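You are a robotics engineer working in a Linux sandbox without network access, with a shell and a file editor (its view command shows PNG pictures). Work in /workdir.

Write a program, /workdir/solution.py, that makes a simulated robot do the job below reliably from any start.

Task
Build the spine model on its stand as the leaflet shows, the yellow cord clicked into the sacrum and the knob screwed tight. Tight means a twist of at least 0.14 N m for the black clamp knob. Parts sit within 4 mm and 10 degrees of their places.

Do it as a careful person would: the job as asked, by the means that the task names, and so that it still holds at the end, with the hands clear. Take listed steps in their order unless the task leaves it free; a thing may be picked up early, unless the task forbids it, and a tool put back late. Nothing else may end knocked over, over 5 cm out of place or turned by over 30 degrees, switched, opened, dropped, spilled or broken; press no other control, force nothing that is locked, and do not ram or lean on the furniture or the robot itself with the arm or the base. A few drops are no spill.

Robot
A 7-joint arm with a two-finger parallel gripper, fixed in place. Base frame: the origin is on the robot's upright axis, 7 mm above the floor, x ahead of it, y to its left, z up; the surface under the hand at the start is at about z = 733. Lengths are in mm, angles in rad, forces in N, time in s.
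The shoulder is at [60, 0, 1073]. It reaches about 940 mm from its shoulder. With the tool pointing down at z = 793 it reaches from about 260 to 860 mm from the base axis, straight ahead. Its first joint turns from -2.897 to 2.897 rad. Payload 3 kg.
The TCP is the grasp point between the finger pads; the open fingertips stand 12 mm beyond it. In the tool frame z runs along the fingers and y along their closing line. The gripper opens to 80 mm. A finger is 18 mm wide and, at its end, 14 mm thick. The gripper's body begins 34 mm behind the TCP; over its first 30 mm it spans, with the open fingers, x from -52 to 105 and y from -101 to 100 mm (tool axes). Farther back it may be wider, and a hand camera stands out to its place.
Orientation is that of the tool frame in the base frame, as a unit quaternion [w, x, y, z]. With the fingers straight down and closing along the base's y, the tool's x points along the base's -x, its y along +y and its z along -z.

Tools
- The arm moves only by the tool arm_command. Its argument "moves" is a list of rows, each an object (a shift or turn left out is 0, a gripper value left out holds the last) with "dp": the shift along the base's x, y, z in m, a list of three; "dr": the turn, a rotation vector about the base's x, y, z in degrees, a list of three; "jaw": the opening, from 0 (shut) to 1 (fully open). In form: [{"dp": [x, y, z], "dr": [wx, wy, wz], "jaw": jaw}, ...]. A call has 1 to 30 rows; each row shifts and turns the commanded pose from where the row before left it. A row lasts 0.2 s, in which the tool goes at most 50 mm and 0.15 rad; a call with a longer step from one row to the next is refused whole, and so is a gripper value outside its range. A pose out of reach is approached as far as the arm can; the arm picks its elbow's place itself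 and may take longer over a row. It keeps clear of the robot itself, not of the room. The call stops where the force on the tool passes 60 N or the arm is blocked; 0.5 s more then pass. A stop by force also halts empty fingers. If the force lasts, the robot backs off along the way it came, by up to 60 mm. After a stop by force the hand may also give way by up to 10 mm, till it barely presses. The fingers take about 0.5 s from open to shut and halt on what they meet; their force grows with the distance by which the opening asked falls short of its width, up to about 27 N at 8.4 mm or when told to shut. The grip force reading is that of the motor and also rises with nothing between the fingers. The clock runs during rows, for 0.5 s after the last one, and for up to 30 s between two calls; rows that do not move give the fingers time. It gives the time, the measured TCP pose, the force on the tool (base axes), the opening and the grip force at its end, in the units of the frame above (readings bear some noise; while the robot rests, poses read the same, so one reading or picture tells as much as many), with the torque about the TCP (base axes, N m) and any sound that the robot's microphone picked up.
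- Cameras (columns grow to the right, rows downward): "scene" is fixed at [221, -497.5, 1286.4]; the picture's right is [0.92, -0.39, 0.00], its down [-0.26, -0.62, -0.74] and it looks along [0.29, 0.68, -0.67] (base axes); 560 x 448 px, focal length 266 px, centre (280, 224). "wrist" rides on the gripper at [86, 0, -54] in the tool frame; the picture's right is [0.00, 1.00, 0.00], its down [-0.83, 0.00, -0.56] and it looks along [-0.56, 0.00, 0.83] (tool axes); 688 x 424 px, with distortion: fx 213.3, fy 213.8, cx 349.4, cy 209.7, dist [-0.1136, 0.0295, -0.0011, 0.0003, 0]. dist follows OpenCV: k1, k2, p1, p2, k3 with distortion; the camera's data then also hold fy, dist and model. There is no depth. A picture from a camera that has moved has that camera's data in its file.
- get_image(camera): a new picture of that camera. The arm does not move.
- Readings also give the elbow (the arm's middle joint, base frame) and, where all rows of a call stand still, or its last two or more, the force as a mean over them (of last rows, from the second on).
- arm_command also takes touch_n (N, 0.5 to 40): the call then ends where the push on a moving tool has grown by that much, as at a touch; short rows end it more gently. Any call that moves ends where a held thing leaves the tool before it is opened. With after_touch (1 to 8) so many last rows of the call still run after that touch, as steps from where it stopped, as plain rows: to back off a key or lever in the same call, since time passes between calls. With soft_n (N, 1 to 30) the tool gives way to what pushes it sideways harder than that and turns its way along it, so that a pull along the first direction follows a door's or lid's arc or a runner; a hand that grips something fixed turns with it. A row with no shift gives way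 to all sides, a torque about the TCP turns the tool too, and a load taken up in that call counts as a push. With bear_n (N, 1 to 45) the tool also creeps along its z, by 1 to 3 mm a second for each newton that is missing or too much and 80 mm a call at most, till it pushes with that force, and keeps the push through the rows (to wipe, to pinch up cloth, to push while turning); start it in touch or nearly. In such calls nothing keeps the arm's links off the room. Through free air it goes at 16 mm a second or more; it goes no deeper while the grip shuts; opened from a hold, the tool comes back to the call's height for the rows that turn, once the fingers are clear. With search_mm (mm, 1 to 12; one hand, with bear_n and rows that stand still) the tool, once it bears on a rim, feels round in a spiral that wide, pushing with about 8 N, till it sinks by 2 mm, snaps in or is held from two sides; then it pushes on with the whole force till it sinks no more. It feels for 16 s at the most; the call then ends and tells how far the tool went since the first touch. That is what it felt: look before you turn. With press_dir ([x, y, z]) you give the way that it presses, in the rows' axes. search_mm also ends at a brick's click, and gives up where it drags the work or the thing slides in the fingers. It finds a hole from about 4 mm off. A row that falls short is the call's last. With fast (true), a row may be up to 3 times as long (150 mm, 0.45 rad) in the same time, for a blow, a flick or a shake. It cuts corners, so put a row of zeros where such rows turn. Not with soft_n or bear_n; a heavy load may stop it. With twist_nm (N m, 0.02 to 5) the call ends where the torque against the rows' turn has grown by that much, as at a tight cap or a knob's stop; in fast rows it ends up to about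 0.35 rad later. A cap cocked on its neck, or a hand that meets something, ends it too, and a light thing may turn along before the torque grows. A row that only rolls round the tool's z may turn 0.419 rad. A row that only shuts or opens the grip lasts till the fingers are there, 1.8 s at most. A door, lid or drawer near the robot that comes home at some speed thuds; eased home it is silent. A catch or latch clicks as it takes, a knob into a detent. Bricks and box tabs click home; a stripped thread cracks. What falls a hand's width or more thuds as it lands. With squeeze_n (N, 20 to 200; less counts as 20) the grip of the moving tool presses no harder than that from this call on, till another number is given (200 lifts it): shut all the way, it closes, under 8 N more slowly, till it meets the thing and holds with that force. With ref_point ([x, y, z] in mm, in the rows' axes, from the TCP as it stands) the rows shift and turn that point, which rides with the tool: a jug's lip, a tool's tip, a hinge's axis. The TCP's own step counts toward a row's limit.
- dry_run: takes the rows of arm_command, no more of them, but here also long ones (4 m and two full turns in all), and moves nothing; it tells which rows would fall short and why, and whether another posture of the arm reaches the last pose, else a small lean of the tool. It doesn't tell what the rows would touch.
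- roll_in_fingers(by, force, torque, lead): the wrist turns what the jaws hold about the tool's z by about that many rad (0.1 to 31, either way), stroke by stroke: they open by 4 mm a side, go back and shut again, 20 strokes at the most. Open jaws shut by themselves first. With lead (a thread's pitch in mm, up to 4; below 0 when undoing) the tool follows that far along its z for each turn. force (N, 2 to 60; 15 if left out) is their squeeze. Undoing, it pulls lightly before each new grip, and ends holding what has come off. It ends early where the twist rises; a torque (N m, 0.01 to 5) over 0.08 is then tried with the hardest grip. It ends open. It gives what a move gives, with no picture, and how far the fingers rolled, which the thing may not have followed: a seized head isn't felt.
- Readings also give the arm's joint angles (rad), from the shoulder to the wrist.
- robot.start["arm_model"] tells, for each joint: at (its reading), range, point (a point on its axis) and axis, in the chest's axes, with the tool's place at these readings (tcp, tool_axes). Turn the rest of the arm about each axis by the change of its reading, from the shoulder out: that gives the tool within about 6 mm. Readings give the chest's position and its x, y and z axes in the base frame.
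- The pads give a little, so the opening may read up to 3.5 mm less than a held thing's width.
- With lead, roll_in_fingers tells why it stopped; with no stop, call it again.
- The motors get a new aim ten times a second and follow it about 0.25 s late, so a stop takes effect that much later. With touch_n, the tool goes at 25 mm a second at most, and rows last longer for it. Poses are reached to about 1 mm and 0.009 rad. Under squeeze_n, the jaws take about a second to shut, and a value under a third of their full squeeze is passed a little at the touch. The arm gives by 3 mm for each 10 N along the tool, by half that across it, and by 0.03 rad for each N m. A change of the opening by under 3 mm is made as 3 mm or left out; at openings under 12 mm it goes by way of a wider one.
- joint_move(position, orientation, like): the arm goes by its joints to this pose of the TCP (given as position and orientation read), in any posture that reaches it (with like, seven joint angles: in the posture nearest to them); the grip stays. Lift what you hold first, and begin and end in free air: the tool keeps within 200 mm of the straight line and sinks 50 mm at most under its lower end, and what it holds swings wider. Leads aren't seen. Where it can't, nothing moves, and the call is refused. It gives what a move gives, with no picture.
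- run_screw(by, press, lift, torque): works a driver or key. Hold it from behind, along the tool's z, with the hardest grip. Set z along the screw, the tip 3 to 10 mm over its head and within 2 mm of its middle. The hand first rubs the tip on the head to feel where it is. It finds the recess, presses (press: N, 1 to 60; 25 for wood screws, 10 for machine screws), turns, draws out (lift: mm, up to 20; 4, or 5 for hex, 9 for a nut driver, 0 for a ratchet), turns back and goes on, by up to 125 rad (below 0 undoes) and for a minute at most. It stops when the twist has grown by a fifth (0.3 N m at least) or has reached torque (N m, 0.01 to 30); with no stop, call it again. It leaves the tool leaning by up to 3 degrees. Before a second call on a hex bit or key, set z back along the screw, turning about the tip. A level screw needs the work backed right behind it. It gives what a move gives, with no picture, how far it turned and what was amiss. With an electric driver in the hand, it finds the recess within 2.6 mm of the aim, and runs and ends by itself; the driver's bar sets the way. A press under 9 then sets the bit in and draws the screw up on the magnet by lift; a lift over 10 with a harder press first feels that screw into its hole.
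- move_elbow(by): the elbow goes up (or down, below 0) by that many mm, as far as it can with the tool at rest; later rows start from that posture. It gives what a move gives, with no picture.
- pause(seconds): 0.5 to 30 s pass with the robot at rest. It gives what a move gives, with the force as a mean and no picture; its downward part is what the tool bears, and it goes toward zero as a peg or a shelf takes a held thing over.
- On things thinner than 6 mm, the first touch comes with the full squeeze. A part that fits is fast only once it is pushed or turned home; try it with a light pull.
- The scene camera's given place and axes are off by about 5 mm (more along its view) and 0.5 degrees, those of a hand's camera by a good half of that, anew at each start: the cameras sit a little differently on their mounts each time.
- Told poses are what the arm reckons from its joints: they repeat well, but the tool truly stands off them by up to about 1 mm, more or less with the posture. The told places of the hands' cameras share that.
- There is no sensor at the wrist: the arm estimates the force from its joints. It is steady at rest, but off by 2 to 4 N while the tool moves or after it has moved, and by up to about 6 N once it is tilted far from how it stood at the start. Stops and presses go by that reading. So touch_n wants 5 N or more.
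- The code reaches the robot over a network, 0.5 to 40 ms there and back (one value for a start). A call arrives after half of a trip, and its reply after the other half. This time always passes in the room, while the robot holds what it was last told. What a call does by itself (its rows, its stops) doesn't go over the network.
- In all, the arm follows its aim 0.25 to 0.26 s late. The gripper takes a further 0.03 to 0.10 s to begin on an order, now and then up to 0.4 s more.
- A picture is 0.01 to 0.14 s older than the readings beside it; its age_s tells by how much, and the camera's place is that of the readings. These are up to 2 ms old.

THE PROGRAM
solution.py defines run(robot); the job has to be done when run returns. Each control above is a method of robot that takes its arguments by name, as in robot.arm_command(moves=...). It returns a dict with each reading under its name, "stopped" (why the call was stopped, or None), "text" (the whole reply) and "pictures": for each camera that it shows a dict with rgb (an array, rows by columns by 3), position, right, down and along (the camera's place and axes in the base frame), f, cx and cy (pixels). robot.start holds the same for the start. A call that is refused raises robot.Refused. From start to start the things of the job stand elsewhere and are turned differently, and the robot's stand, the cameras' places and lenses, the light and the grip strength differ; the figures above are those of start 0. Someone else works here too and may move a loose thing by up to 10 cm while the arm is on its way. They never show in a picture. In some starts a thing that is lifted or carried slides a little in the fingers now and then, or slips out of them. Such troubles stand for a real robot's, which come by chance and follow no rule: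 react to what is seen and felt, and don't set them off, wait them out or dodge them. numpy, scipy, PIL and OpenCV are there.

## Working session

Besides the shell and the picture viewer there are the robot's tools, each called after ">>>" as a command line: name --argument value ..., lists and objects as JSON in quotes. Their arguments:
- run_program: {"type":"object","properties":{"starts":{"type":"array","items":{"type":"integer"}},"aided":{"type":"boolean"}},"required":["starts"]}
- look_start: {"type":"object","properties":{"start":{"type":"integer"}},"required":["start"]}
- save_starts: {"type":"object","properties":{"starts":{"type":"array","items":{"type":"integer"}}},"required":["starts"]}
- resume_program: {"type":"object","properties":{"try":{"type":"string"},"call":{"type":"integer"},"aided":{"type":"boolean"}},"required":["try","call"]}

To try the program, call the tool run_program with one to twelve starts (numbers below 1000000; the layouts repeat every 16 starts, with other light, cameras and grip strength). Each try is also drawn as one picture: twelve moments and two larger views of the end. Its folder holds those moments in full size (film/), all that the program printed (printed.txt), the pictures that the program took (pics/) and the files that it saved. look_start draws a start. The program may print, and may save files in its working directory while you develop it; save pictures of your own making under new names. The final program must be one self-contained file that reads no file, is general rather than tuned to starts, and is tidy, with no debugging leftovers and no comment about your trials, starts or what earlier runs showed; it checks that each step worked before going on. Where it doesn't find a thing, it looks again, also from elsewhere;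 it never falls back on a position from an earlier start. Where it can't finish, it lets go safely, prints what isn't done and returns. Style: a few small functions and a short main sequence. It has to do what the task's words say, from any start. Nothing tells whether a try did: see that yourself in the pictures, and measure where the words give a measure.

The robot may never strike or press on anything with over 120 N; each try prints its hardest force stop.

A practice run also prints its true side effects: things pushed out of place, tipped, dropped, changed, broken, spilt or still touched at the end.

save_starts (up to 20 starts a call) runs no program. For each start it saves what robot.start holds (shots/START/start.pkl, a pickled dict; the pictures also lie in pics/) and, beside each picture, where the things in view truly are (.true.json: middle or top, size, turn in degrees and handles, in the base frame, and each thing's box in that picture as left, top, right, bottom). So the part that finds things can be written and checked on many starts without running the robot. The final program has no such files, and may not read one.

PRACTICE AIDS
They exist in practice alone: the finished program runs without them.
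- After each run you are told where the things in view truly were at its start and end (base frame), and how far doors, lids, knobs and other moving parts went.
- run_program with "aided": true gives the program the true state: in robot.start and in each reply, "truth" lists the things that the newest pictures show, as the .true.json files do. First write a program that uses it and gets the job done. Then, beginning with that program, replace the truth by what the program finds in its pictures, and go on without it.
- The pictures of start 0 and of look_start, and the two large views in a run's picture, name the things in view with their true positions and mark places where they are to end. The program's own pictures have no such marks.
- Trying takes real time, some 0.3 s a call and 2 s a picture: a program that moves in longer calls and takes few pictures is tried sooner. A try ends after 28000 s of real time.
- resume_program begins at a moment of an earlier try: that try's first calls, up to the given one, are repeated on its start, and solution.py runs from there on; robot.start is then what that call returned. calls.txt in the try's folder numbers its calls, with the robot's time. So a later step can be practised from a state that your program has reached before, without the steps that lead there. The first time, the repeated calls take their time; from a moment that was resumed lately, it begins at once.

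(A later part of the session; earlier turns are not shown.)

View /workdir/v/sc1.png

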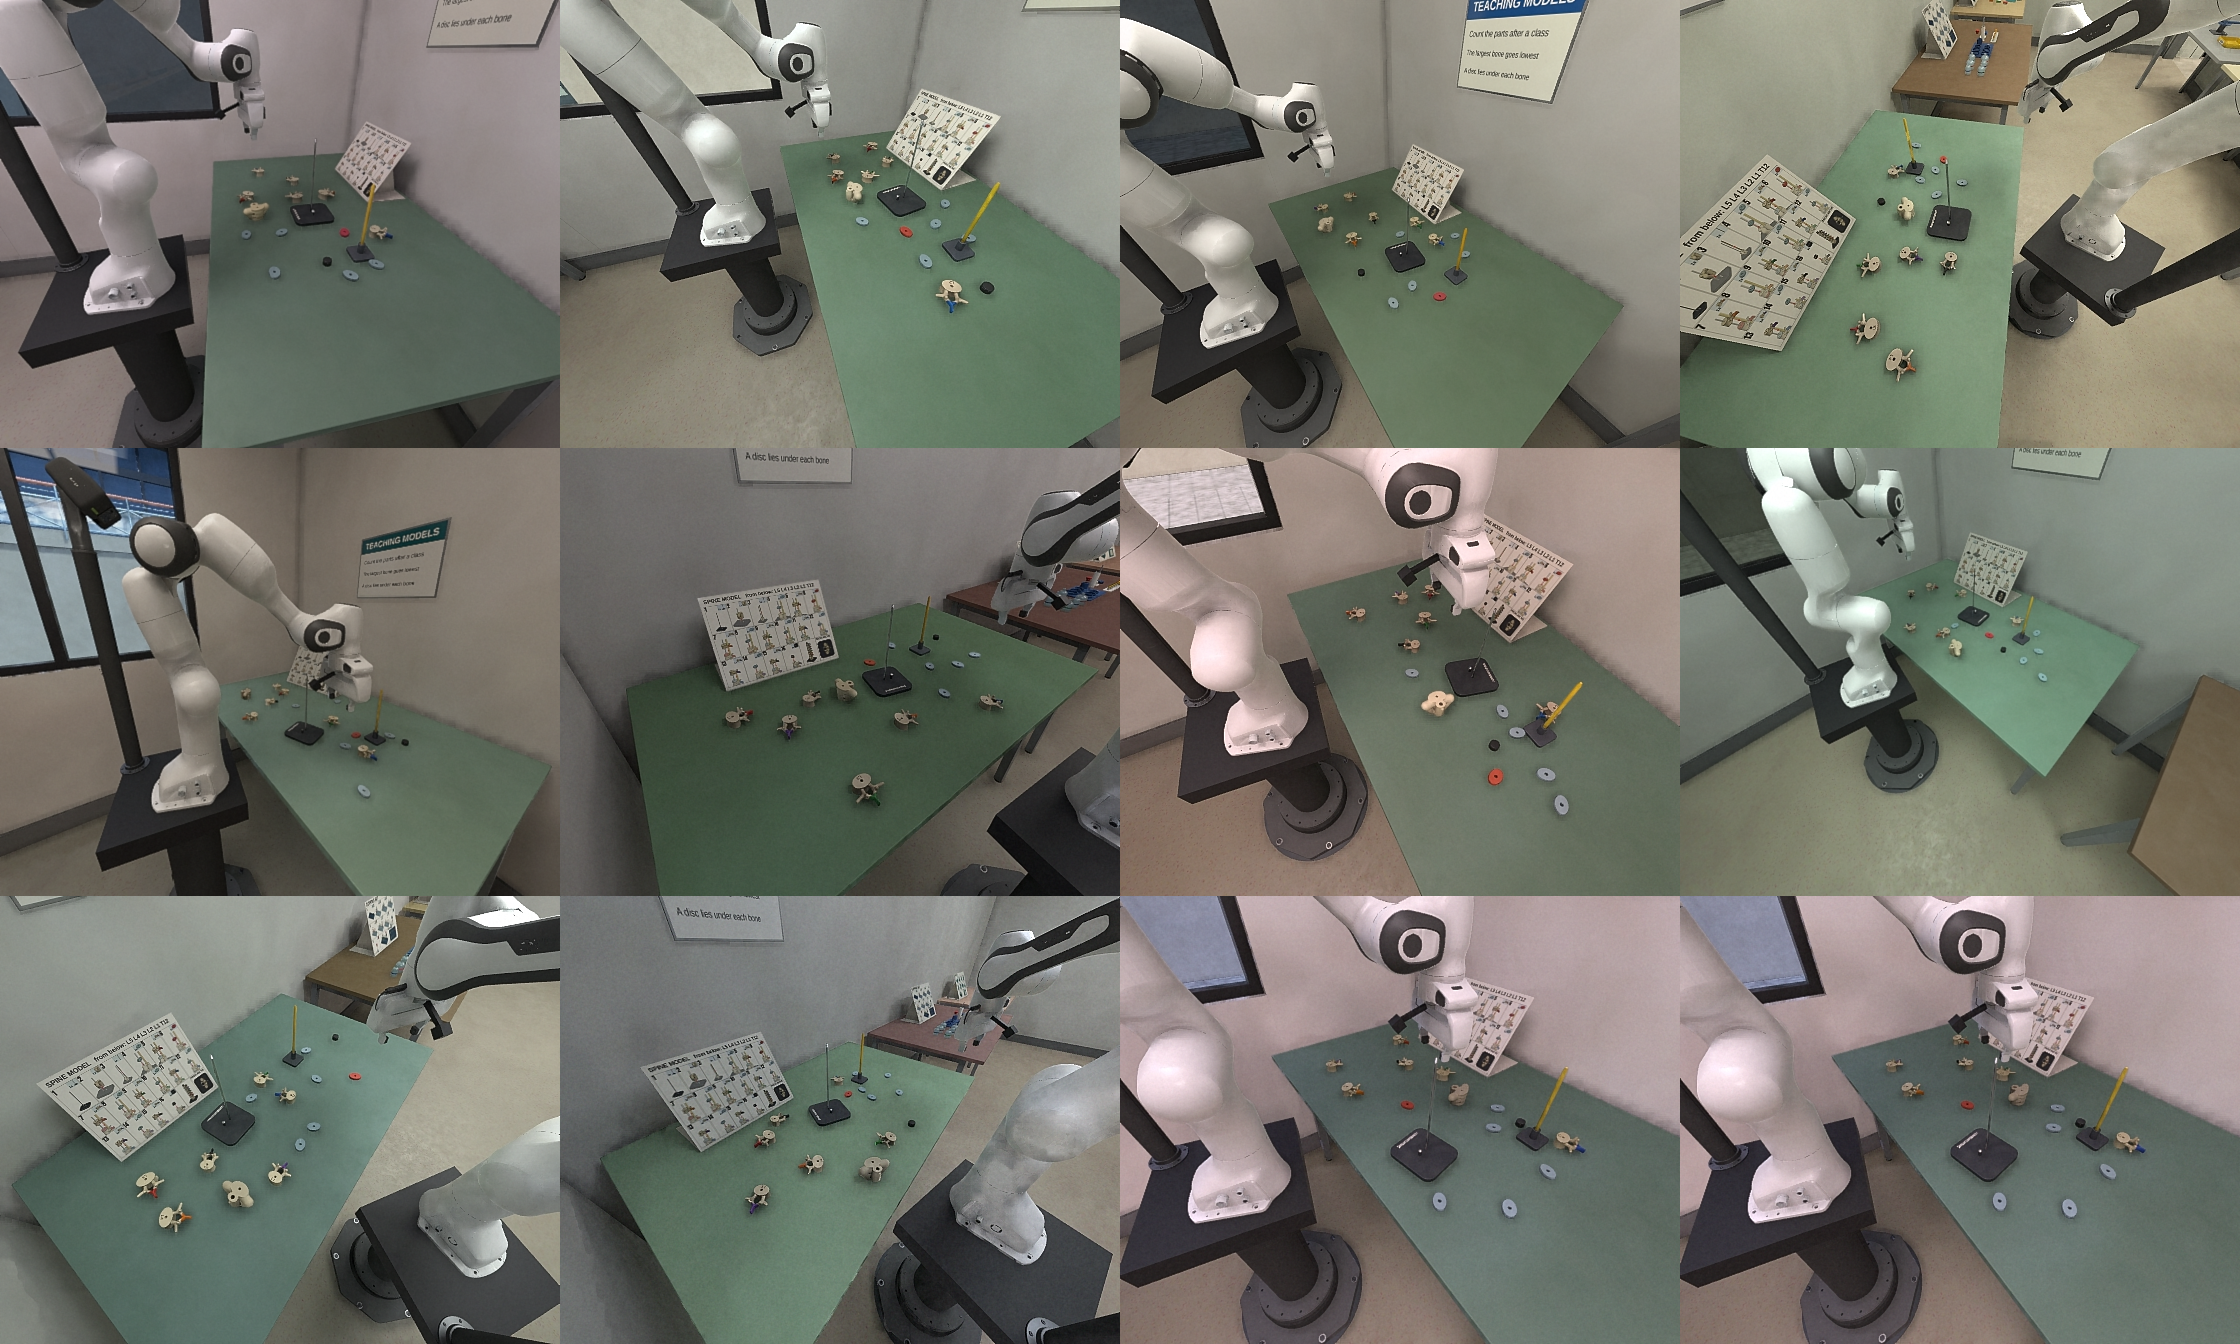

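```bash
cd /workdir; cat > lib0.py <<'E'
import numpy as np, cv2, time, pickle, json, os
from scipy.spatial.transform import Rotation as Rot

def quat_R(q): return Rot.from_quat([q[1],q[2],q[3],q[0]]).as_matrix()
def R_quat(R):
    q=Rot.from_matrix(R).as_quat(); return [float(q[3]),float(q[0]),float(q[1]),float(q[2])]
def Rz(a): return Rot.from_rotvec([0,0,np.radians(a)]).as_matrix()
def Ry(a): return Rot.from_rotvec([0,np.radians(a),0]).as_matrix()
def Rx(a): return Rot.from_rotvec([np.radians(a),0,0]).as_matrix()
DOWN=np.diag([-1.,1,-1])
def tool(yaw,lean=0): 
    # lean>0: fingers swing toward the camera side, camera looks more straight down
    return Rz(yaw)@DOWN@Ry(lean)
def ray(p,uv):
    uv=np.asarray(uv,float).reshape(-1,2)
    K=np.array([[p['f'],0,p['cx']],[0,p.get('fy',p['f']),p['cy']],[0,0,1]])
    n=cv2.undistortPointsIter(uv[:,None],K,np.array(p.get('dist',np.zeros(5)),float),None,None,(3,30,1e-6))[:,0]
    return n[:,:1]*np.array(p['right'])+n[:,1:]*np.array(p['down'])+np.array(p['along'])
def onplane(p,uv,z):
    d=ray(p,uv); o=np.array(p['position']); return o+d*((z-o[2])/d[:,2:])
def proj(p,P):
    P=np.asarray(P,float); d=P-np.array(p['position'])
    z=d@np.array(p['along']); x=d@np.array(p['right'])/z; y=d@np.array(p['down'])/z
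    k1,k2,p1,p2,k3=p.get('dist',np.zeros(5)); r2=x*x+y*y; g=1+k1*r2+k2*r2*r2+k3*r2**3
    return np.stack([p['f']*(x*g+2*p1*x*y+p2*(r2+2*x*x))+p['cx'],p.get('fy',p['f'])*(y*g+p1*(r2+2*y*y)+2*p2*x*y)+p['cy']],-1)
class Arm:
    def __init__(s,robot):
        s.r=robot; s.take(robot.start)
    def take(s,o):
        s.o=o; s.p=np.array(o['position'],float); s.R=quat_R(o['orientation']); return o
    def go(s,p=None,R=None,jaw=None,step=45,**kw):
        p=s.p if p is None else np.array(p,float); R=s.R if R is None else R
        dp=p-s.p; dr=Rot.from_matrix(R@s.R.T).as_rotvec()
        n=int(max(1,np.ceil(np.linalg.norm(dp)/step),np.ceil(np.linalg.norm(dr)/0.14)))
        row={'dp':list(map(float,dp/n/1000)),'dr':list(map(float,np.degrees(dr)/n))}
        if jaw is not None: row['jaw']=jaw/80
        while n>0:
            k=min(n,30); n-=k
            o=s.take(s.r.arm_command(moves=[row]*k,**kw))
            if o['stopped']: print('STOP',o['stopped']); break
        return o
    def jaw(s,w,**kw):
        return s.take(s.r.arm_command(moves=[{'jaw':w/80}],**kw))
    def pic(s,c='wrist'):
        o=s.r.get_image(camera=c); s.truth=o.get('truth'); return o['pictures'][c]
    def say(s,t=''):
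        o=s.o; print(t,'t',o['time'],o['position'],'F',o['force'],'M',o['moment'],'w',o['gripper_width'],o['finger_force'],o['stopped'] or '',{k:v for k,v in o.items() if k not in('time','position','force','moment','gripper_width','finger_force','stopped','text','pictures','truth','orientation','joint angles','elbow','chest position','chest axes','arm_model')} or '')
E
python -c "
from lib0 import *
d=pickle.load(open('shots/1/start.pkl','rb'));p=d['pictures']['scene']
print(onplane(p,[(126,265),(222,220)],743))
"
cat > x1.py <<'E'
def run(robot):
    a=Arm(robot); print(os.getcwd(), dir(robot)); print(robot.start.get('truth'))
    t=time.time()
    o=a.go([450,0,1100],tool(0)); print(o['text'],o.keys(),type(o['pictures']),time.time()-t)
    a.go([600,130,900],tool(0,-25)); a.say(); t=time.time(); a.pic(); print(time.time()-t); a.pic('scene')
    for y in (60,200):
        a.go([700,y,850],tool(0,-25)); a.say(); a.pic()
    a.go([600,48,900],tool(0))
    for yaw in (0,60,-60):
        a.go([601,48,830],tool(yaw)); a.say(); a.pic()
    a.go([640,48,850],tool(0,30)); a.say(); a.pic(); a.pic('scene')
    a.go([390,54,860],tool(0))
    for yaw in (0,90):
        a.go([390,54,800],tool(yaw)); a.say(); a.pic()
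    a.go([430,54,820],tool(0,30)); a.say(); a.pic()
    a.go([543,-176,830],tool(0))
    a.go([543,-176,775],tool(0)); a.pic()
    a.go([472,-164,790],tool(0)); a.pic()
    a.go([600,-235,800],tool(0)); a.pic()
    a.go([600,-235,1060],tool(0)); a.pic()
    a.go([691,-235,1060],tool(0)); a.pic()
    a.go([704,-413,1060],tool(0))
    a.go([704,-413,1000],tool(0)); a.pic()
    a.go([620,-413,1000],tool(0))
    a.go([620,-413,800],tool(0)); a.pic(); print(a.truth)
E
cat lib0.py x1.py > solution.py
```

```text
[[886.70714359 281.71372952 743.        ]
 [818.15448728 -93.06270102 743.        ]]
```

>>> run_program --starts '[1]' --aided true

```text
start 1: the program ran to its end; ended at 44 s after 42 calls; force stops 0; side effects: none; picture: runs/003_start1/film.png
truly, at the start (base frame, mm): model stand middle [691.0, -235.0, 887.0], turned -133.0 degrees; model sacrum middle [601.0, 48.0, 768.0], turned -105.0 degrees; grey spinal disc middle [476.0, -470.0, 748.0], turned 162.0 degrees; red tipped vertebra middle [736.0, 302.0, 759.0], turned -118.0 degrees; red spinal disc middle [782.0, -466.0, 748.0], turned -127.0 degrees; orange tipped vertebra middle [390.0, 54.0, 759.0], turned 176.0 degrees; grey spinal disc middle [543.0, -176.0, 748.0], turned -19.0 degrees; green tipped vertebra middle [716.0, -50.0, 759.0], turned -62.0 degrees; grey spinal disc middle [594.0, -552.0, 748.0], turned -153.0 degrees; blue tipped vertebra middle [719.0, -565.0, 759.0], turned 149.0 degrees; grey spinal disc middle [564.0, -66.0, 748.0], turned 52.0 degrees; purple tipped vertebra middle [429.0, 192.0, 759.0], turned -48.0 degrees; grey spinal disc middle [609.0, -456.0, 748.0], turned -131.0 degrees; black tipped vertebra middle [613.0, 205.0, 759.0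], turned -85.0 degrees; yellow spinal cord rod middle [704.0, -413.0, 868.0], turned -1.0 degrees; black clamp knob middle [472.0, -164.0, 752.0], turned 179.0 degrees
truly, at the end (base frame, mm): model stand middle [691.0, -235.0, 887.0], turned -133.0 degrees; model sacrum middle [601.0, 48.0, 768.0], turned -105.0 degrees; grey spinal disc middle [476.0, -470.0, 748.0], turned 162.0 degrees; red tipped vertebra middle [736.0, 302.0, 759.0], turned -118.0 degrees; red spinal disc middle [782.0, -466.0, 748.0], turned -127.0 degrees; orange tipped vertebra middle [390.0, 54.0, 759.0], turned 176.0 degrees; grey spinal disc middle [543.0, -176.0, 748.0], turned -19.0 degrees; green tipped vertebra middle [716.0, -50.0, 759.0], turned -62.0 degrees; grey spinal disc middle [594.0, -552.0, 748.0], turned -153.0 degrees; blue tipped vertebra middle [719.0, -565.0, 759.0], turned 149.0 degrees; grey spinal disc middle [564.0, -66.0, 748.0], turned 52.0 degrees; purple tipped vertebra middle [429.0, 192.0, 759.0], turned -48.0 degrees; grey spinal disc middle [609.0, -456.0, 748.0], turned -131.0 degrees; black tipped vertebra middle [613.0, 205.0, 759.0], turned -85.0 degrees; yellow spinal cord rod middle [704.0, -413.0, 868.0], turned -1.0 degrees; black clamp knob middle [472.0, -164.0, 752.0], turned 179.0 degrees
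20.5] F [0.0, 0.8, -2.3] M [0.0, 0.34, -0.07] w 80.1 0.1  {"joints allow a turn about the tool's z of": [2.094, -4.538]}
[{'name': 'model stand', 'centre': [691.0, -235.0, 887.0], 'size': [147.0, 137.0, 288.0], 'yaw': -133.0, 'tilt': 0, 'foot_top_z': [744.0, 1031.0]}, {'name': 'model sacrum', 'centre': [601.0, 48.0, 768.0], 'size': [100.0, 56.0, 49.0], 'yaw': -105.0, 'tilt': 0, 'foot_top_z': [744.0, 792.0]}, {'name': 'grey spinal disc', 'centre': [476.0, -470.0, 748.0], 'size': [47.0, 32.0, 10.0], 'yaw': 162.0, 'tilt': 0, 'foot_top_z': [744.0, 753.0]}, {'name': 'red tipped vertebra', 'centre': [736.0, 302.0, 759.0], 'size': [82.0, 78.0, 30.0], 'yaw': -118.0, 'tilt': 0, 'foot_top_z': [743.0, 774.0]}, {'name': 'red spinal disc', 'centre': [782.0, -466.0, 748.0], 'size': [47.0, 32.0, 10.0], 'yaw': -127.0, 'tilt': 0, 'foot_top_z': [744.0, 753.0]}, {'name': 'orange tipped vertebra', 'centre': [390.0, 54.0, 759.0], 'size': [78.0, 77.0, 30.0], 'yaw': 176.0, 'tilt': 0, 'foot_top_z': [743.0, 774.0]}, {'name': 'grey spinal disc', 'centre': [543.0, -176.0, 748.0], 'size': [47.0, 32.0, 10.0], 'yaw': -19.0, 'tilt': 0, 'foot_top_z': [744.0, 753.0]}, {'name': 'green tipped vertebra', 'centre': [716.0, -50.0, 759.0], 'size': [85.0, 77.0, 30.0], 'yaw': -62.0, 'tilt': 0, 'foot_top_z': [743.0, 774.0]}, {'name': 'grey spinal disc', 'centre': [594.0, -552.0, 748.0], 'size': [47.0, 32.0, 10.0], 'yaw': -153.0, 'tilt': 0, 'foot_top_z': [744.0, 753.0]}, {'name': 'blue tipped vertebra', 'centre': [719.0, -565.0, 759.0], 'size': [76.0, 76.0, 30.0], 'yaw': 149.0, 'tilt': 0, 'foot_top_z': [743.0, 774.0]}, {'name': 'grey spinal disc', 'centre': [564.0, -66.0, 748.0], 'size': [47.0, 32.0, 10.0], 'yaw': 52.0, 'tilt': 0, 'foot_top_z': [744.0, 753.0]}, {'name': 'purple tipped vertebra', 'centre': [429.0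, 192.0, 759.0], 'size': [71.0, 76.0, 30.0], 'yaw': -48.0, 'tilt': 0, 'foot_top_z': [743.0, 774.0]}, {'name': 'grey spinal disc', 'centre': [609.0, -456.0, 748.0], 'size': [47.0, 32.0, 10.0], 'yaw': -131.0, 'tilt': 0, 'foot_top_z': [744.0, 753.0]}, {'name': 'black tipped vertebra', 'centre': [613.0, 205.0, 759.0], 'size': [58.0, 76.0, 30.0], 'yaw': -85.0, 'tilt': 0, 'foot_top_z': [743.0, 774.0]}, {'name': 'yellow spinal cord rod', 'centre': [704.0, -413.0, 868.0], 'size': [10.0, 10.0, 225.0], 'yaw': -1.0, 'tilt': 0, 'foot_top_z': [755.0, 980.0]}, {'name': 'black clamp knob', 'centre': [472.0, -164.0, 752.0], 'size': [27.0, 27.0, 18.0], 'yaw': 179.0, 'tilt': 0, 'foot_top_z': [743.0, 761.0]}]
```

```bash
cd /workdir; cut -c1-700 runs/003_start1/printed.txt | head -50; ls runs/003_start1 runs/003_start1/pics | head -80; head -8 runs/003_start1/calls.txt
```

```text
/workdir/runs/003_start1 ['Refused', '__class__', '__copy__', '__deepcopy__', '__delattr__', '__dict__', '__dir__', '__doc__', '__eq__', '__firstlineno__', '__format__', '__ge__', '__getattr__', '__getattribute__', '__getstate__', '__gt__', '__hash__', '__init__', '__init_subclass__', '__le__', '__lt__', '__module__', '__ne__', '__new__', '__reduce__', '__reduce_ex__', '__repr__', '__setattr__', '__sizeof__', '__static_attributes__', '__str__', '__subclasshook__', '__weakref__', '_answer', '_n', 'start']
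[{'name': 'model stand', 'centre': [691.0, -235.0, 887.0], 'size': [147.0, 137.0, 288.0], 'yaw': -133.0, 'tilt': 0, 'foot_top_z': [744.0, 1031.0]}, {'name': 'model sacrum', 'centre': [601.0, 48.0, 768.0], 'size': [100.0, 56.0, 49.0], 'yaw': -105.0, 'tilt': 0, 'foot_top_z': [744.0, 792.0]}, {'name': 'grey spinal disc', 'centre': [476.0, -470.0, 748.0], 'size': [47.0, 32.0, 10.0], 'yaw': 162.0, 'tilt': 0, 'foot_top_z': [744.0, 753.0]}, {'name': 'red tipped vertebra', 'centre': [736.0, 302.0, 759.0], 'size': [82.0, 78.0, 30.0], 'yaw': -118.0, 'tilt': 0, 'foot_top_z': [743.0, 774.0]}, {'name': 'red spinal disc', 'centre': [782.0, -466.0, 748.0], 'size': [47.0, 32.0, 10.0], 'yaw': -127.0, 'tilt':
time: 2.7
position: [450.1, -0.5, 1100.7]
orientation: [0.0, -0.001, 1.0, 0.001]
force: [1.0, 0.5, -2.8]
moment: [0.0, 0.13, -0.01]
gripper_width: 80.1
finger_force: 0.0
joint angles: [0.429, -0.552, -0.382, 2.496, -0.213, 1.173, 0.182]
elbow: [-18.0, -70.1, 1381.9]
joints allow a turn about the tool's z of: [2.094, -4.538]
chest position: [-0.1, 0.1, 1073.1]
chest axes: [[1.0, 0.0, 0.0], [0.0, 1.0, 0.0], [0.0, 0.0, 1.0]] dict_keys(['stopped', 'text', 'time', 'position', 'orientation', 'force', 'moment', 'gripper_width', 'finger_force', 'joint angles', 'elbow', "joints allow a turn about the tool's z of", 'chest position', 'chest axes', 'truth', 'pictures']) <class 'dict'> 1.7454962730407715
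 t 4.6 [599.3, 129.2, 899.8] F [-1.6, -1.1, -2.7] M [0.13, -0.48, 0.14] w 80.1 0.2  {"joints allow a turn about the tool's z of": [2.618, -4.712]}
0.568443775177002
 t 6.6 [700.1, 62.3, 850.3] F [-0.7, -1.5, -1.0] M [0.2, -0.23, 0.01] w 80.1 0.1  {"joints allow a turn about the tool's z of": [2.793, -4.712]}
 t 8.8 [700.6, 198.0, 849.3] F [0.1, 0.9, -0.5] M [0.01, -0.19, -0.25] w 80.1 0.0  {"joints allow a turn about the tool's z of": [2.443, -4.887]}
 t 12.2 [600.6, 47.7, 829.9] F [-1.7, 0.5, -1.1] M [-0.01, -0.17, 0.08] w 80.1 0.0  {"joints allow a turn about the tool's z of": [2.618, -4.363]}
 t 14.4 [601.2, 48.7, 830.2] F [0.3, 0.7, -2.1] M [0.1, -0.03, 0.02] w 80.1 0.1  {"joints allow a turn about the tool's z of": [3.665, -3.316]}
 t 18.0 [601.2, 48.7, 830.1] F [-0.8, -0.3, -1.0] M [0.09, -0.07, 0.07] w 80.1 0.0  {"joints allow a turn about the tool's z of": [1.571, -5.411]}
 t 20.3 [638.8, 46.8, 849.6] F [-1.9, 0.8, -1.4] M [-0.05, 0.13, -0.05] w 80.1 0.0  {"joints allow a turn about the tool's z of": [2.443, -4.189]}
 t 23.1 [390.2, 55.1, 800.1] F [-1.3, 1.2, -1.2] M [-0.05, 0.04, 0.03] w 80.1 0.1  {"joints allow a turn about the tool's z of": [2.793, -4.712]}
 t 26.1 [390.5, 53.1, 799.8] F [0.3, 0.2, -1.0] M [0.01, 0.05, 0.07] w 80.1 0.1  {"joints allow a turn about the tool's z of": [4.363, -3.142]}
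 t 29.0 [430.1, 54.8, 820.5] F [0.0, 0.8, -2.3] M [0.0, 0.34, -0.07] w 80.1 0.1  {"joints allow a turn about the tool's z of": [2.094, -4.538]}
[{'name': 'model stand', 'centre': [691.0, -235.0, 887.0], 'size': [147.0, 137.0, 288.0], 'yaw': -133.0, 'tilt': 0, 'foot_top_z': [744.0, 1031.0]}, {'name': 'model sacrum', 'centre': [601.0, 48.0, 768.0], 'size': [100.0, 56.0, 49.0], 'yaw': -105.0, 'tilt': 0, 'foot_top_z': [744.0, 792.0]}, {'name': 'grey spinal disc', 'centre': [476.0, -470.0, 748.0], 'size': [47.0, 32.0, 10.0], 'yaw': 162.0, 'tilt': 0, 'foot_top_z': [744.0, 753.0]}, {'name': 'red tipped vertebra', 'centre': [736.0, 302.0, 759.0], 'size': [82.0, 78.0, 30.0], 'yaw': -118.0, 'tilt': 0, 'foot_top_z': [743.0, 774.0]}, {'name': 'red spinal disc', 'centre': [782.0, -466.0, 748.0], 'size': [47.0, 32.0, 10.0], 'yaw': -127.0, 'tilt':
runs/003_start1:
calls.txt
film
film.png
pics
printed.txt
solution.py

runs/003_start1/pics:
000_scene.json
000_scene.png
000_wrist.json
000_wrist.png
003_wrist.json
003_wrist.png
004_scene.json
004_scene.png
006_wrist.json
006_wrist.png
008_wrist.json
008_wrist.png
012_wrist.json
012_wrist.png
014_wrist.json
014_wrist.png
017_wrist.json
017_wrist.png
019_wrist.json
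019_wrist.png
020_scene.json
020_scene.png
023_wrist.json
023_wrist.png
026_wrist.json
026_wrist.png
028_wrist.json
028_wrist.png
032_wrist.json
032_wrist.png
034_wrist.json
034_wrist.png
036_wrist.json
036_wrist.png
039_wrist.json
039_wrist.png
041_wrist.json
041_wrist.png
044_wrist.json
044_wrist.png
048_wrist.json
048_wrist.png
1 2.7 s arm_command
2 4.6 s arm_command
3 4.7 s get_image
4 4.7 s get_image
5 6.6 s arm_command
6 6.6 s get_image
7 8.8 s arm_command
8 8.8 s get_image
```

```bash
cd /workdir; cat > mont.py <<'E'
import sys,cv2,numpy as np,glob
def mont(ims,cols,scale=1,out='v/m.png',labels=None):
    ims=[cv2.resize(i,None,fx=scale,fy=scale,interpolation=cv2.INTER_CUBIC if scale>1 else cv2.INTER_AREA) for i in ims]
    h=max(i.shape[0] for i in ims); w=max(i.shape[1] for i in ims); rows=-(-len(ims)//cols)
    M=np.zeros((rows*h,cols*w,3),np.uint8)
    for k,i in enumerate(ims):
        if i.ndim==2: i=np.dstack([i]*3)
        i=np.ascontiguousarray(i)
        if labels: cv2.putText(i,str(labels[k]),(3,14),0,0.5,(0,255,255),1)
        M[k//cols*h:k//cols*h+i.shape[0],k%cols*w:k%cols*w+i.shape[1]]=i
    cv2.imwrite(out,M)
if __name__=='__main__':
    # mont.py dir cols scale [crop=x0,y0,x1,y1] names...
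    d,cols,scale=sys.argv[1],int(sys.argv[2]),float(sys.argv[3]); names=sys.argv[4:]; c=None
    if names[0].startswith('crop='): c=list(map(int,names.pop(0)[5:].split(',')))
    fs=[f for n in names for f in sorted(glob.glob(f'{d}/{n}*.png'))]
    ims=[cv2.imread(f) for f in fs]
    if c: ims=[i[c[1]:c[3],c[0]:c[2]] for i in ims]
    mont(ims,cols,scale,labels=[f.split('/')[-1][:-4] for f in fs])
E
python mont.py runs/003_start1/pics 2 1.4 006 008 004 020; cp v/m.png v/m1.png; python mont.py runs/003_start1/pics 3 1 012 014 017 019 023 026 028 032 034 036 039 041 044 048
```

```text
(no output)
```

View /workdir/v/m1.png

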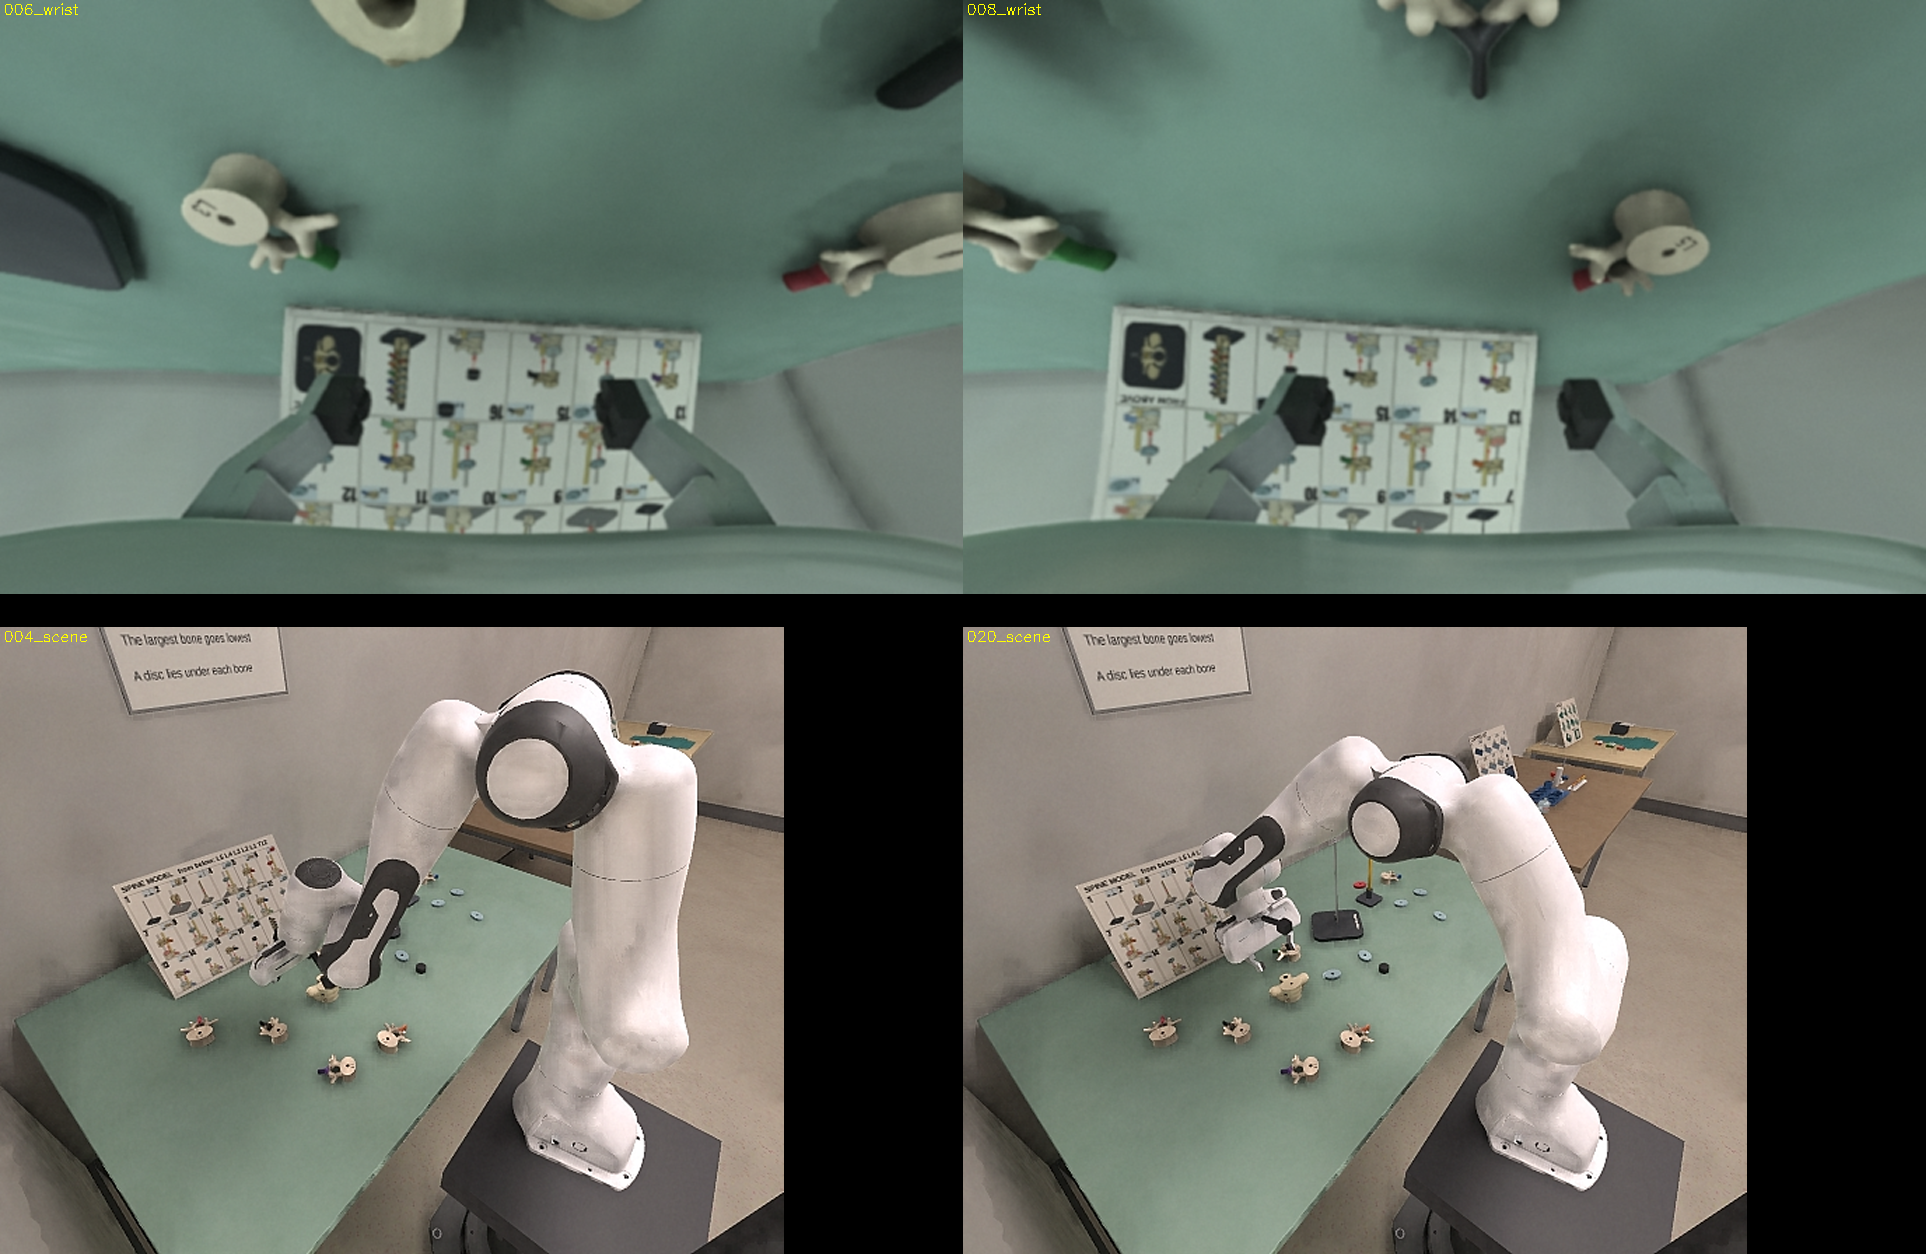

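View /workdir/v/m.png

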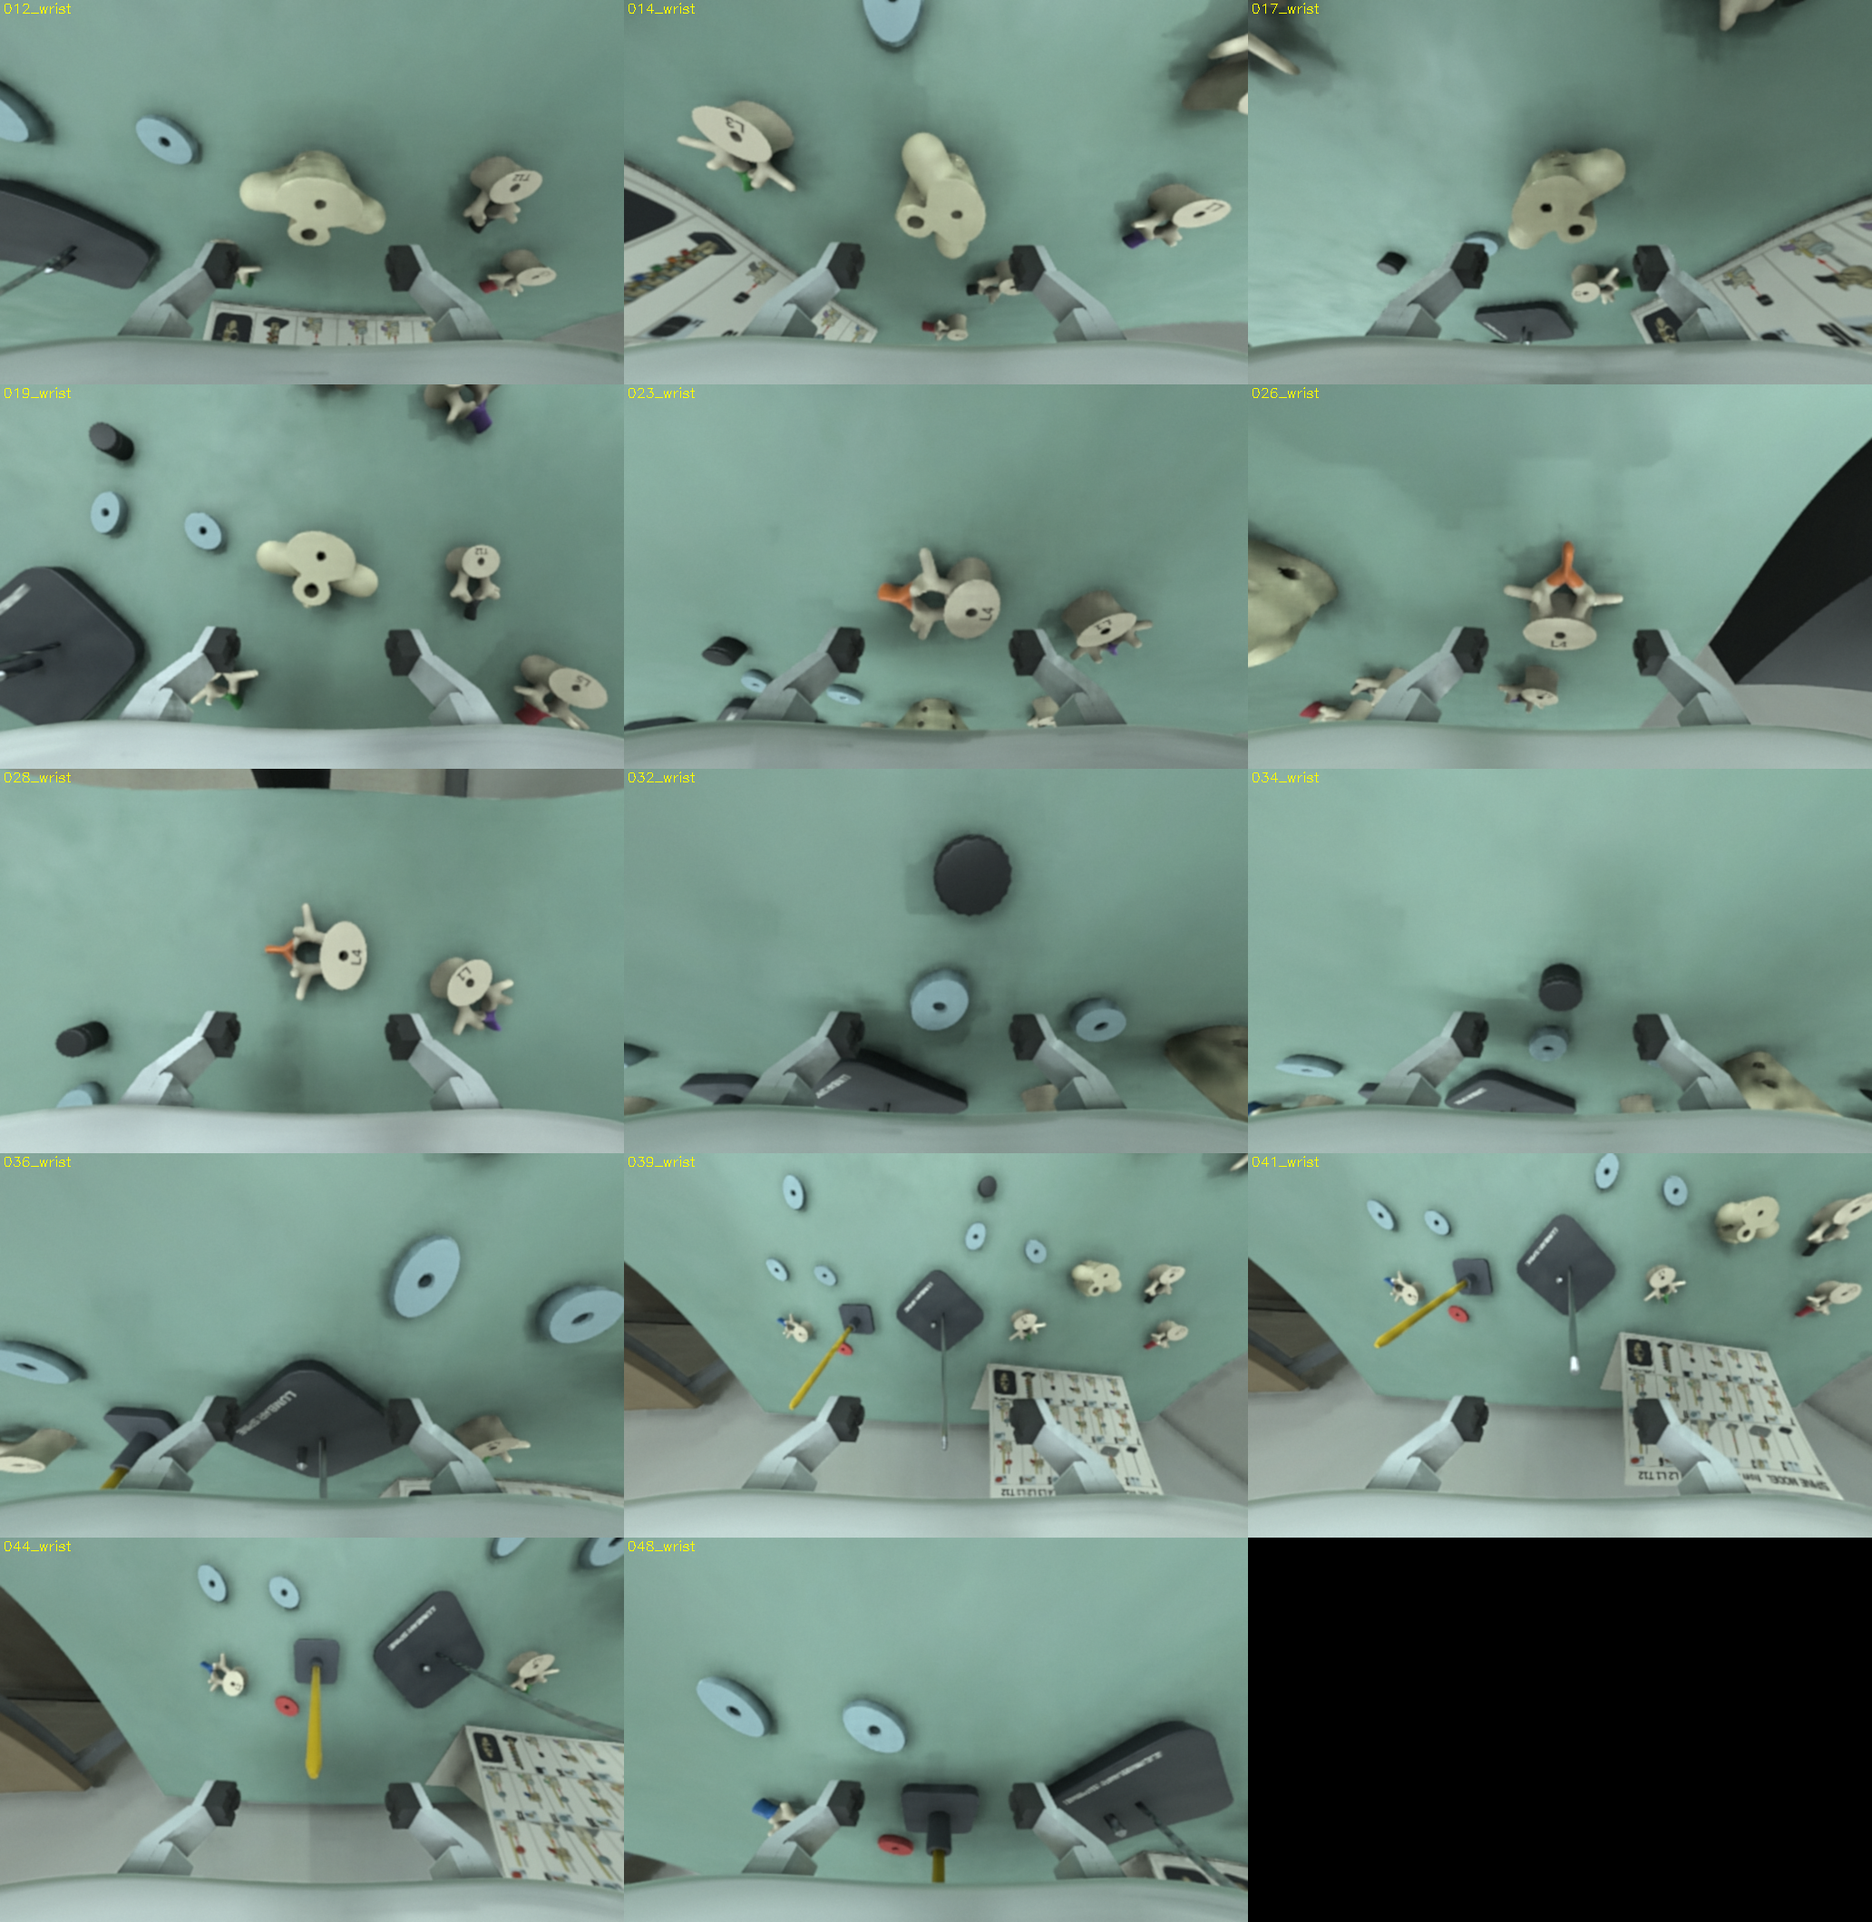

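```bash
cd /workdir; cat >> lib0.py <<'E'
def load(f):
    p=json.load(open(f+'.json')); p['rgb']=cv2.imread(f+'.png')[:,:,::-1].copy()
    for k in('position','right','down','along','dist'):
        if k in p: p[k]=np.array(p[k],float)
    return p
def tri(obs):
    A=np.zeros((3,3));b=np.zeros(3)
    for p,uv in obs:
        d=ray(p,uv)[0];d/=np.linalg.norm(d);M=np.eye(3)-np.outer(d,d);A+=M;b+=M@p['position']
    return np.linalg.solve(A,b)
E
sed -i "s/,'arm_model')} or ''/,'arm_model') and not k.startswith('joints')} or ''/" lib0.py
python -c "
from lib0 import *
s=load('runs/003_start1/pics/000_scene');w=load('runs/003_start1/pics/041_wrist')
k=2064/1904
print(tri([(s,(194,149)),(w,(1653*k-1376,1511*k-1272))]))
print(tri([(s,(222,220)),(w,(1649*k-1376,1357*k-1272))]))
print(tri([(s,(126,265)),(w,(1799*k-1376,1376*k-1272))]))
"
cat > x2.py <<'E'
def run(robot):
    a=Arm(robot)
    a.go([450,0,1100],tool(0))
    a.go([600,130,1000],tool(-10,-15))
    o=np.array([818,-93,743.]); u=np.array([0.18,0.984,0]); n=np.array([-0.984,0.18,0]); v=np.array([0,0,0.9])-0.43*n
    for h in (250,170,90):
        for s in ((320,190,70) if h!=170 else (70,190,320)):
            a.go(o+u*s+v*h+n*55+[0,0,15],tool(-10,-15)); a.say(); a.pic()
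    a.go([700,30,1100],tool(0))
    a.go([691,-235,1100],tool(0))
    a.go([691,-235,1045],tool(0)); a.pic()
    a.go([730,-235,1030],tool(0)); a.pic()
    a.go([777,-235,1050],tool(0)); a.pic()
    a.go([691,-235,1060],tool(0))
    a.go([691,-195,1030],tool(90)); a.pic()
    a.go([691,-235,1100],tool(0))
    a.go([704,-413,1100],tool(0))
    a.go([740,-413,985],tool(0)); a.pic()
    a.go([704,-413,1100],tool(0))
    a.go([560,-235,1100],tool(0))
    a.go([560,-235,840],tool(0))
    a.go([650,-235,830],tool(0,-30)); a.pic(); a.pic('scene'); a.say()
E
cat lib0.py x2.py > solution.py
```

```text
[ 975.31839209 -133.16750347  994.4072258 ]
[ 836.55469125 -105.3995261   728.49707278]
[873.78795394 285.49020399 755.75661231]
```

>>> run_program --starts '[1]' --aided true

```text
start 1: the program ran to its end; ended at 44 s after 41 calls; force stops 0; side effects: none; picture: runs/004_start1/film.png
truly, at the start (base frame, mm): model stand middle [691.0, -235.0, 887.0], turned -133.0 degrees; model sacrum middle [601.0, 48.0, 768.0], turned -105.0 degrees; grey spinal disc middle [476.0, -470.0, 748.0], turned 162.0 degrees; red tipped vertebra middle [736.0, 302.0, 759.0], turned -118.0 degrees; red spinal disc middle [782.0, -466.0, 748.0], turned -127.0 degrees; orange tipped vertebra middle [390.0, 54.0, 759.0], turned 176.0 degrees; grey spinal disc middle [543.0, -176.0, 748.0], turned -19.0 degrees; green tipped vertebra middle [716.0, -50.0, 759.0], turned -62.0 degrees; grey spinal disc middle [594.0, -552.0, 748.0], turned -153.0 degrees; blue tipped vertebra middle [719.0, -565.0, 759.0], turned 149.0 degrees; grey spinal disc middle [564.0, -66.0, 748.0], turned 52.0 degrees; purple tipped vertebra middle [429.0, 192.0, 759.0], turned -48.0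 degrees; grey spinal disc middle [609.0, -456.0, 748.0], turned -131.0 degrees; black tipped vertebra middle [613.0, 205.0, 759.0], turned -85.0 degrees; yellow spinal cord rod middle [704.0, -413.0, 868.0], turned -1.0 degrees; black clamp knob middle [472.0, -164.0, 752.0], turned 179.0 degrees
truly, at the end (base frame, mm): model stand middle [691.0, -235.0, 887.0], turned -133.0 degrees; model sacrum middle [601.0, 48.0, 768.0], turned -105.0 degrees; grey spinal disc middle [476.0, -470.0, 748.0], turned 162.0 degrees; red tipped vertebra middle [736.0, 302.0, 759.0], turned -118.0 degrees; red spinal disc middle [782.0, -466.0, 748.0], turned -127.0 degrees; orange tipped vertebra middle [390.0, 54.0, 759.0], turned 176.0 degrees; grey spinal disc middle [543.0, -176.0, 748.0], turned -19.0 degrees; green tipped vertebra middle [716.0, -50.0, 759.0], turned -62.0 degrees; grey spinal disc middle [594.0, -552.0, 748.0], turned -153.0 degrees; blue tipped vertebra middle [719.0, -565.0, 759.0], turned 149.0 degrees; grey spinal disc middle [564.0, -66.0, 748.0], turned 52.0 degrees; purple tipped vertebra middle [429.0, 192.0, 759.0], turned -48.0 degrees; grey spinal disc middle [609.0, -456.0, 748.0], turned -131.0 degrees; black tipped vertebra middle [613.0, 205.0, 759.0], turned -85.0 degrees; yellow spinal cord rod middle [704.0, -413.0, 868.0], turned -1.0 degrees; black clamp knob middle [472.0, -164.0, 752.0], turned 179.0 degrees
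 t 7.6 [883.5, 202.3, 986.0] F [-0.9, 0.6, -0.6] M [-0.04, -0.12, -0.09] w 80.1 0.1  {'out of reach, approached as far as the arm can': 'row 8 (row 8: the arm is stretched; short by 42.0 mm and 0.0 rad)'}
 t 9.6 [904.1, 85.4, 982.3] F [-0.2, 1.9, -1.1] M [-0.16, -0.03, -0.27] w 80.1 0.0  
 t 10.9 [882.7, -34.3, 983.1] F [-0.3, -0.1, -1.6] M [0.1, -0.07, 0.08] w 80.1 0.0  
 t 12.6 [848.1, -28.6, 910.7] F [0.6, 1.1, -0.8] M [0.01, -0.1, 0.03] w 80.1 0.0  
 t 13.9 [870.5, 92.0, 911.2] F [1.2, 0.1, -1.1] M [0.18, -0.04, 0.01] w 80.1 0.1  
 t 15.2 [888.8, 203.8, 911.2] F [-1.1, 0.4, 0.0] M [-0.03, -0.15, 0.04] w 80.1 0.0  {'out of reach, approached as far as the arm can': 'row 3 (row 3: the arm is stretched; short by 15.0 mm and 0.0 rad)'}
 t 16.5 [859.9, 224.4, 838.9] F [-0.6, -1.3, -2.1] M [0.16, -0.3, 0.0] w 80.1 0.0  
 t 17.7 [836.0, 97.3, 838.5] F [-0.9, 0.1, -1.9] M [0.09, -0.24, 0.1] w 80.1 0.0  
 t 18.9 [815.1, -22.0, 839.8] F [0.0, -0.5, -2.1] M [0.28, -0.07, -0.15] w 80.1 0.1  
 t 43.6 [650.3, -233.5, 828.6] F [0.1, -2.8, 0.1] M [0.31, -0.25, 0.07] w 80.1 0.0
```

```bash
cd /workdir; ls runs/004_start1/pics | grep png | tr '\n' ' '; python -c "
import cv2,glob
from mont import mont
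fs=sorted(glob.glob('runs/004_start1/pics/*wrist.png'))[1:]
mont([cv2.imread(f)[30:300,170:530][::-1,::-1] for f in [fs[i] for i in (0,1,2,5,4,3,6,7,8)]],3,1.7,'v/m1.png')
mont([cv2.imread(f)[20:330,200:500] for f in fs[9:]],3,2)
"
```

```text
000_scene.png 000_wrist.png 005_wrist.png 007_wrist.png 009_wrist.png 011_wrist.png 014_wrist.png 016_wrist.png 018_wrist.png 021_wrist.png 023_wrist.png 028_wrist.png 030_wrist.png 032_wrist.png 036_wrist.png 041_wrist.png 047_wrist.png 048_scene.png 
```

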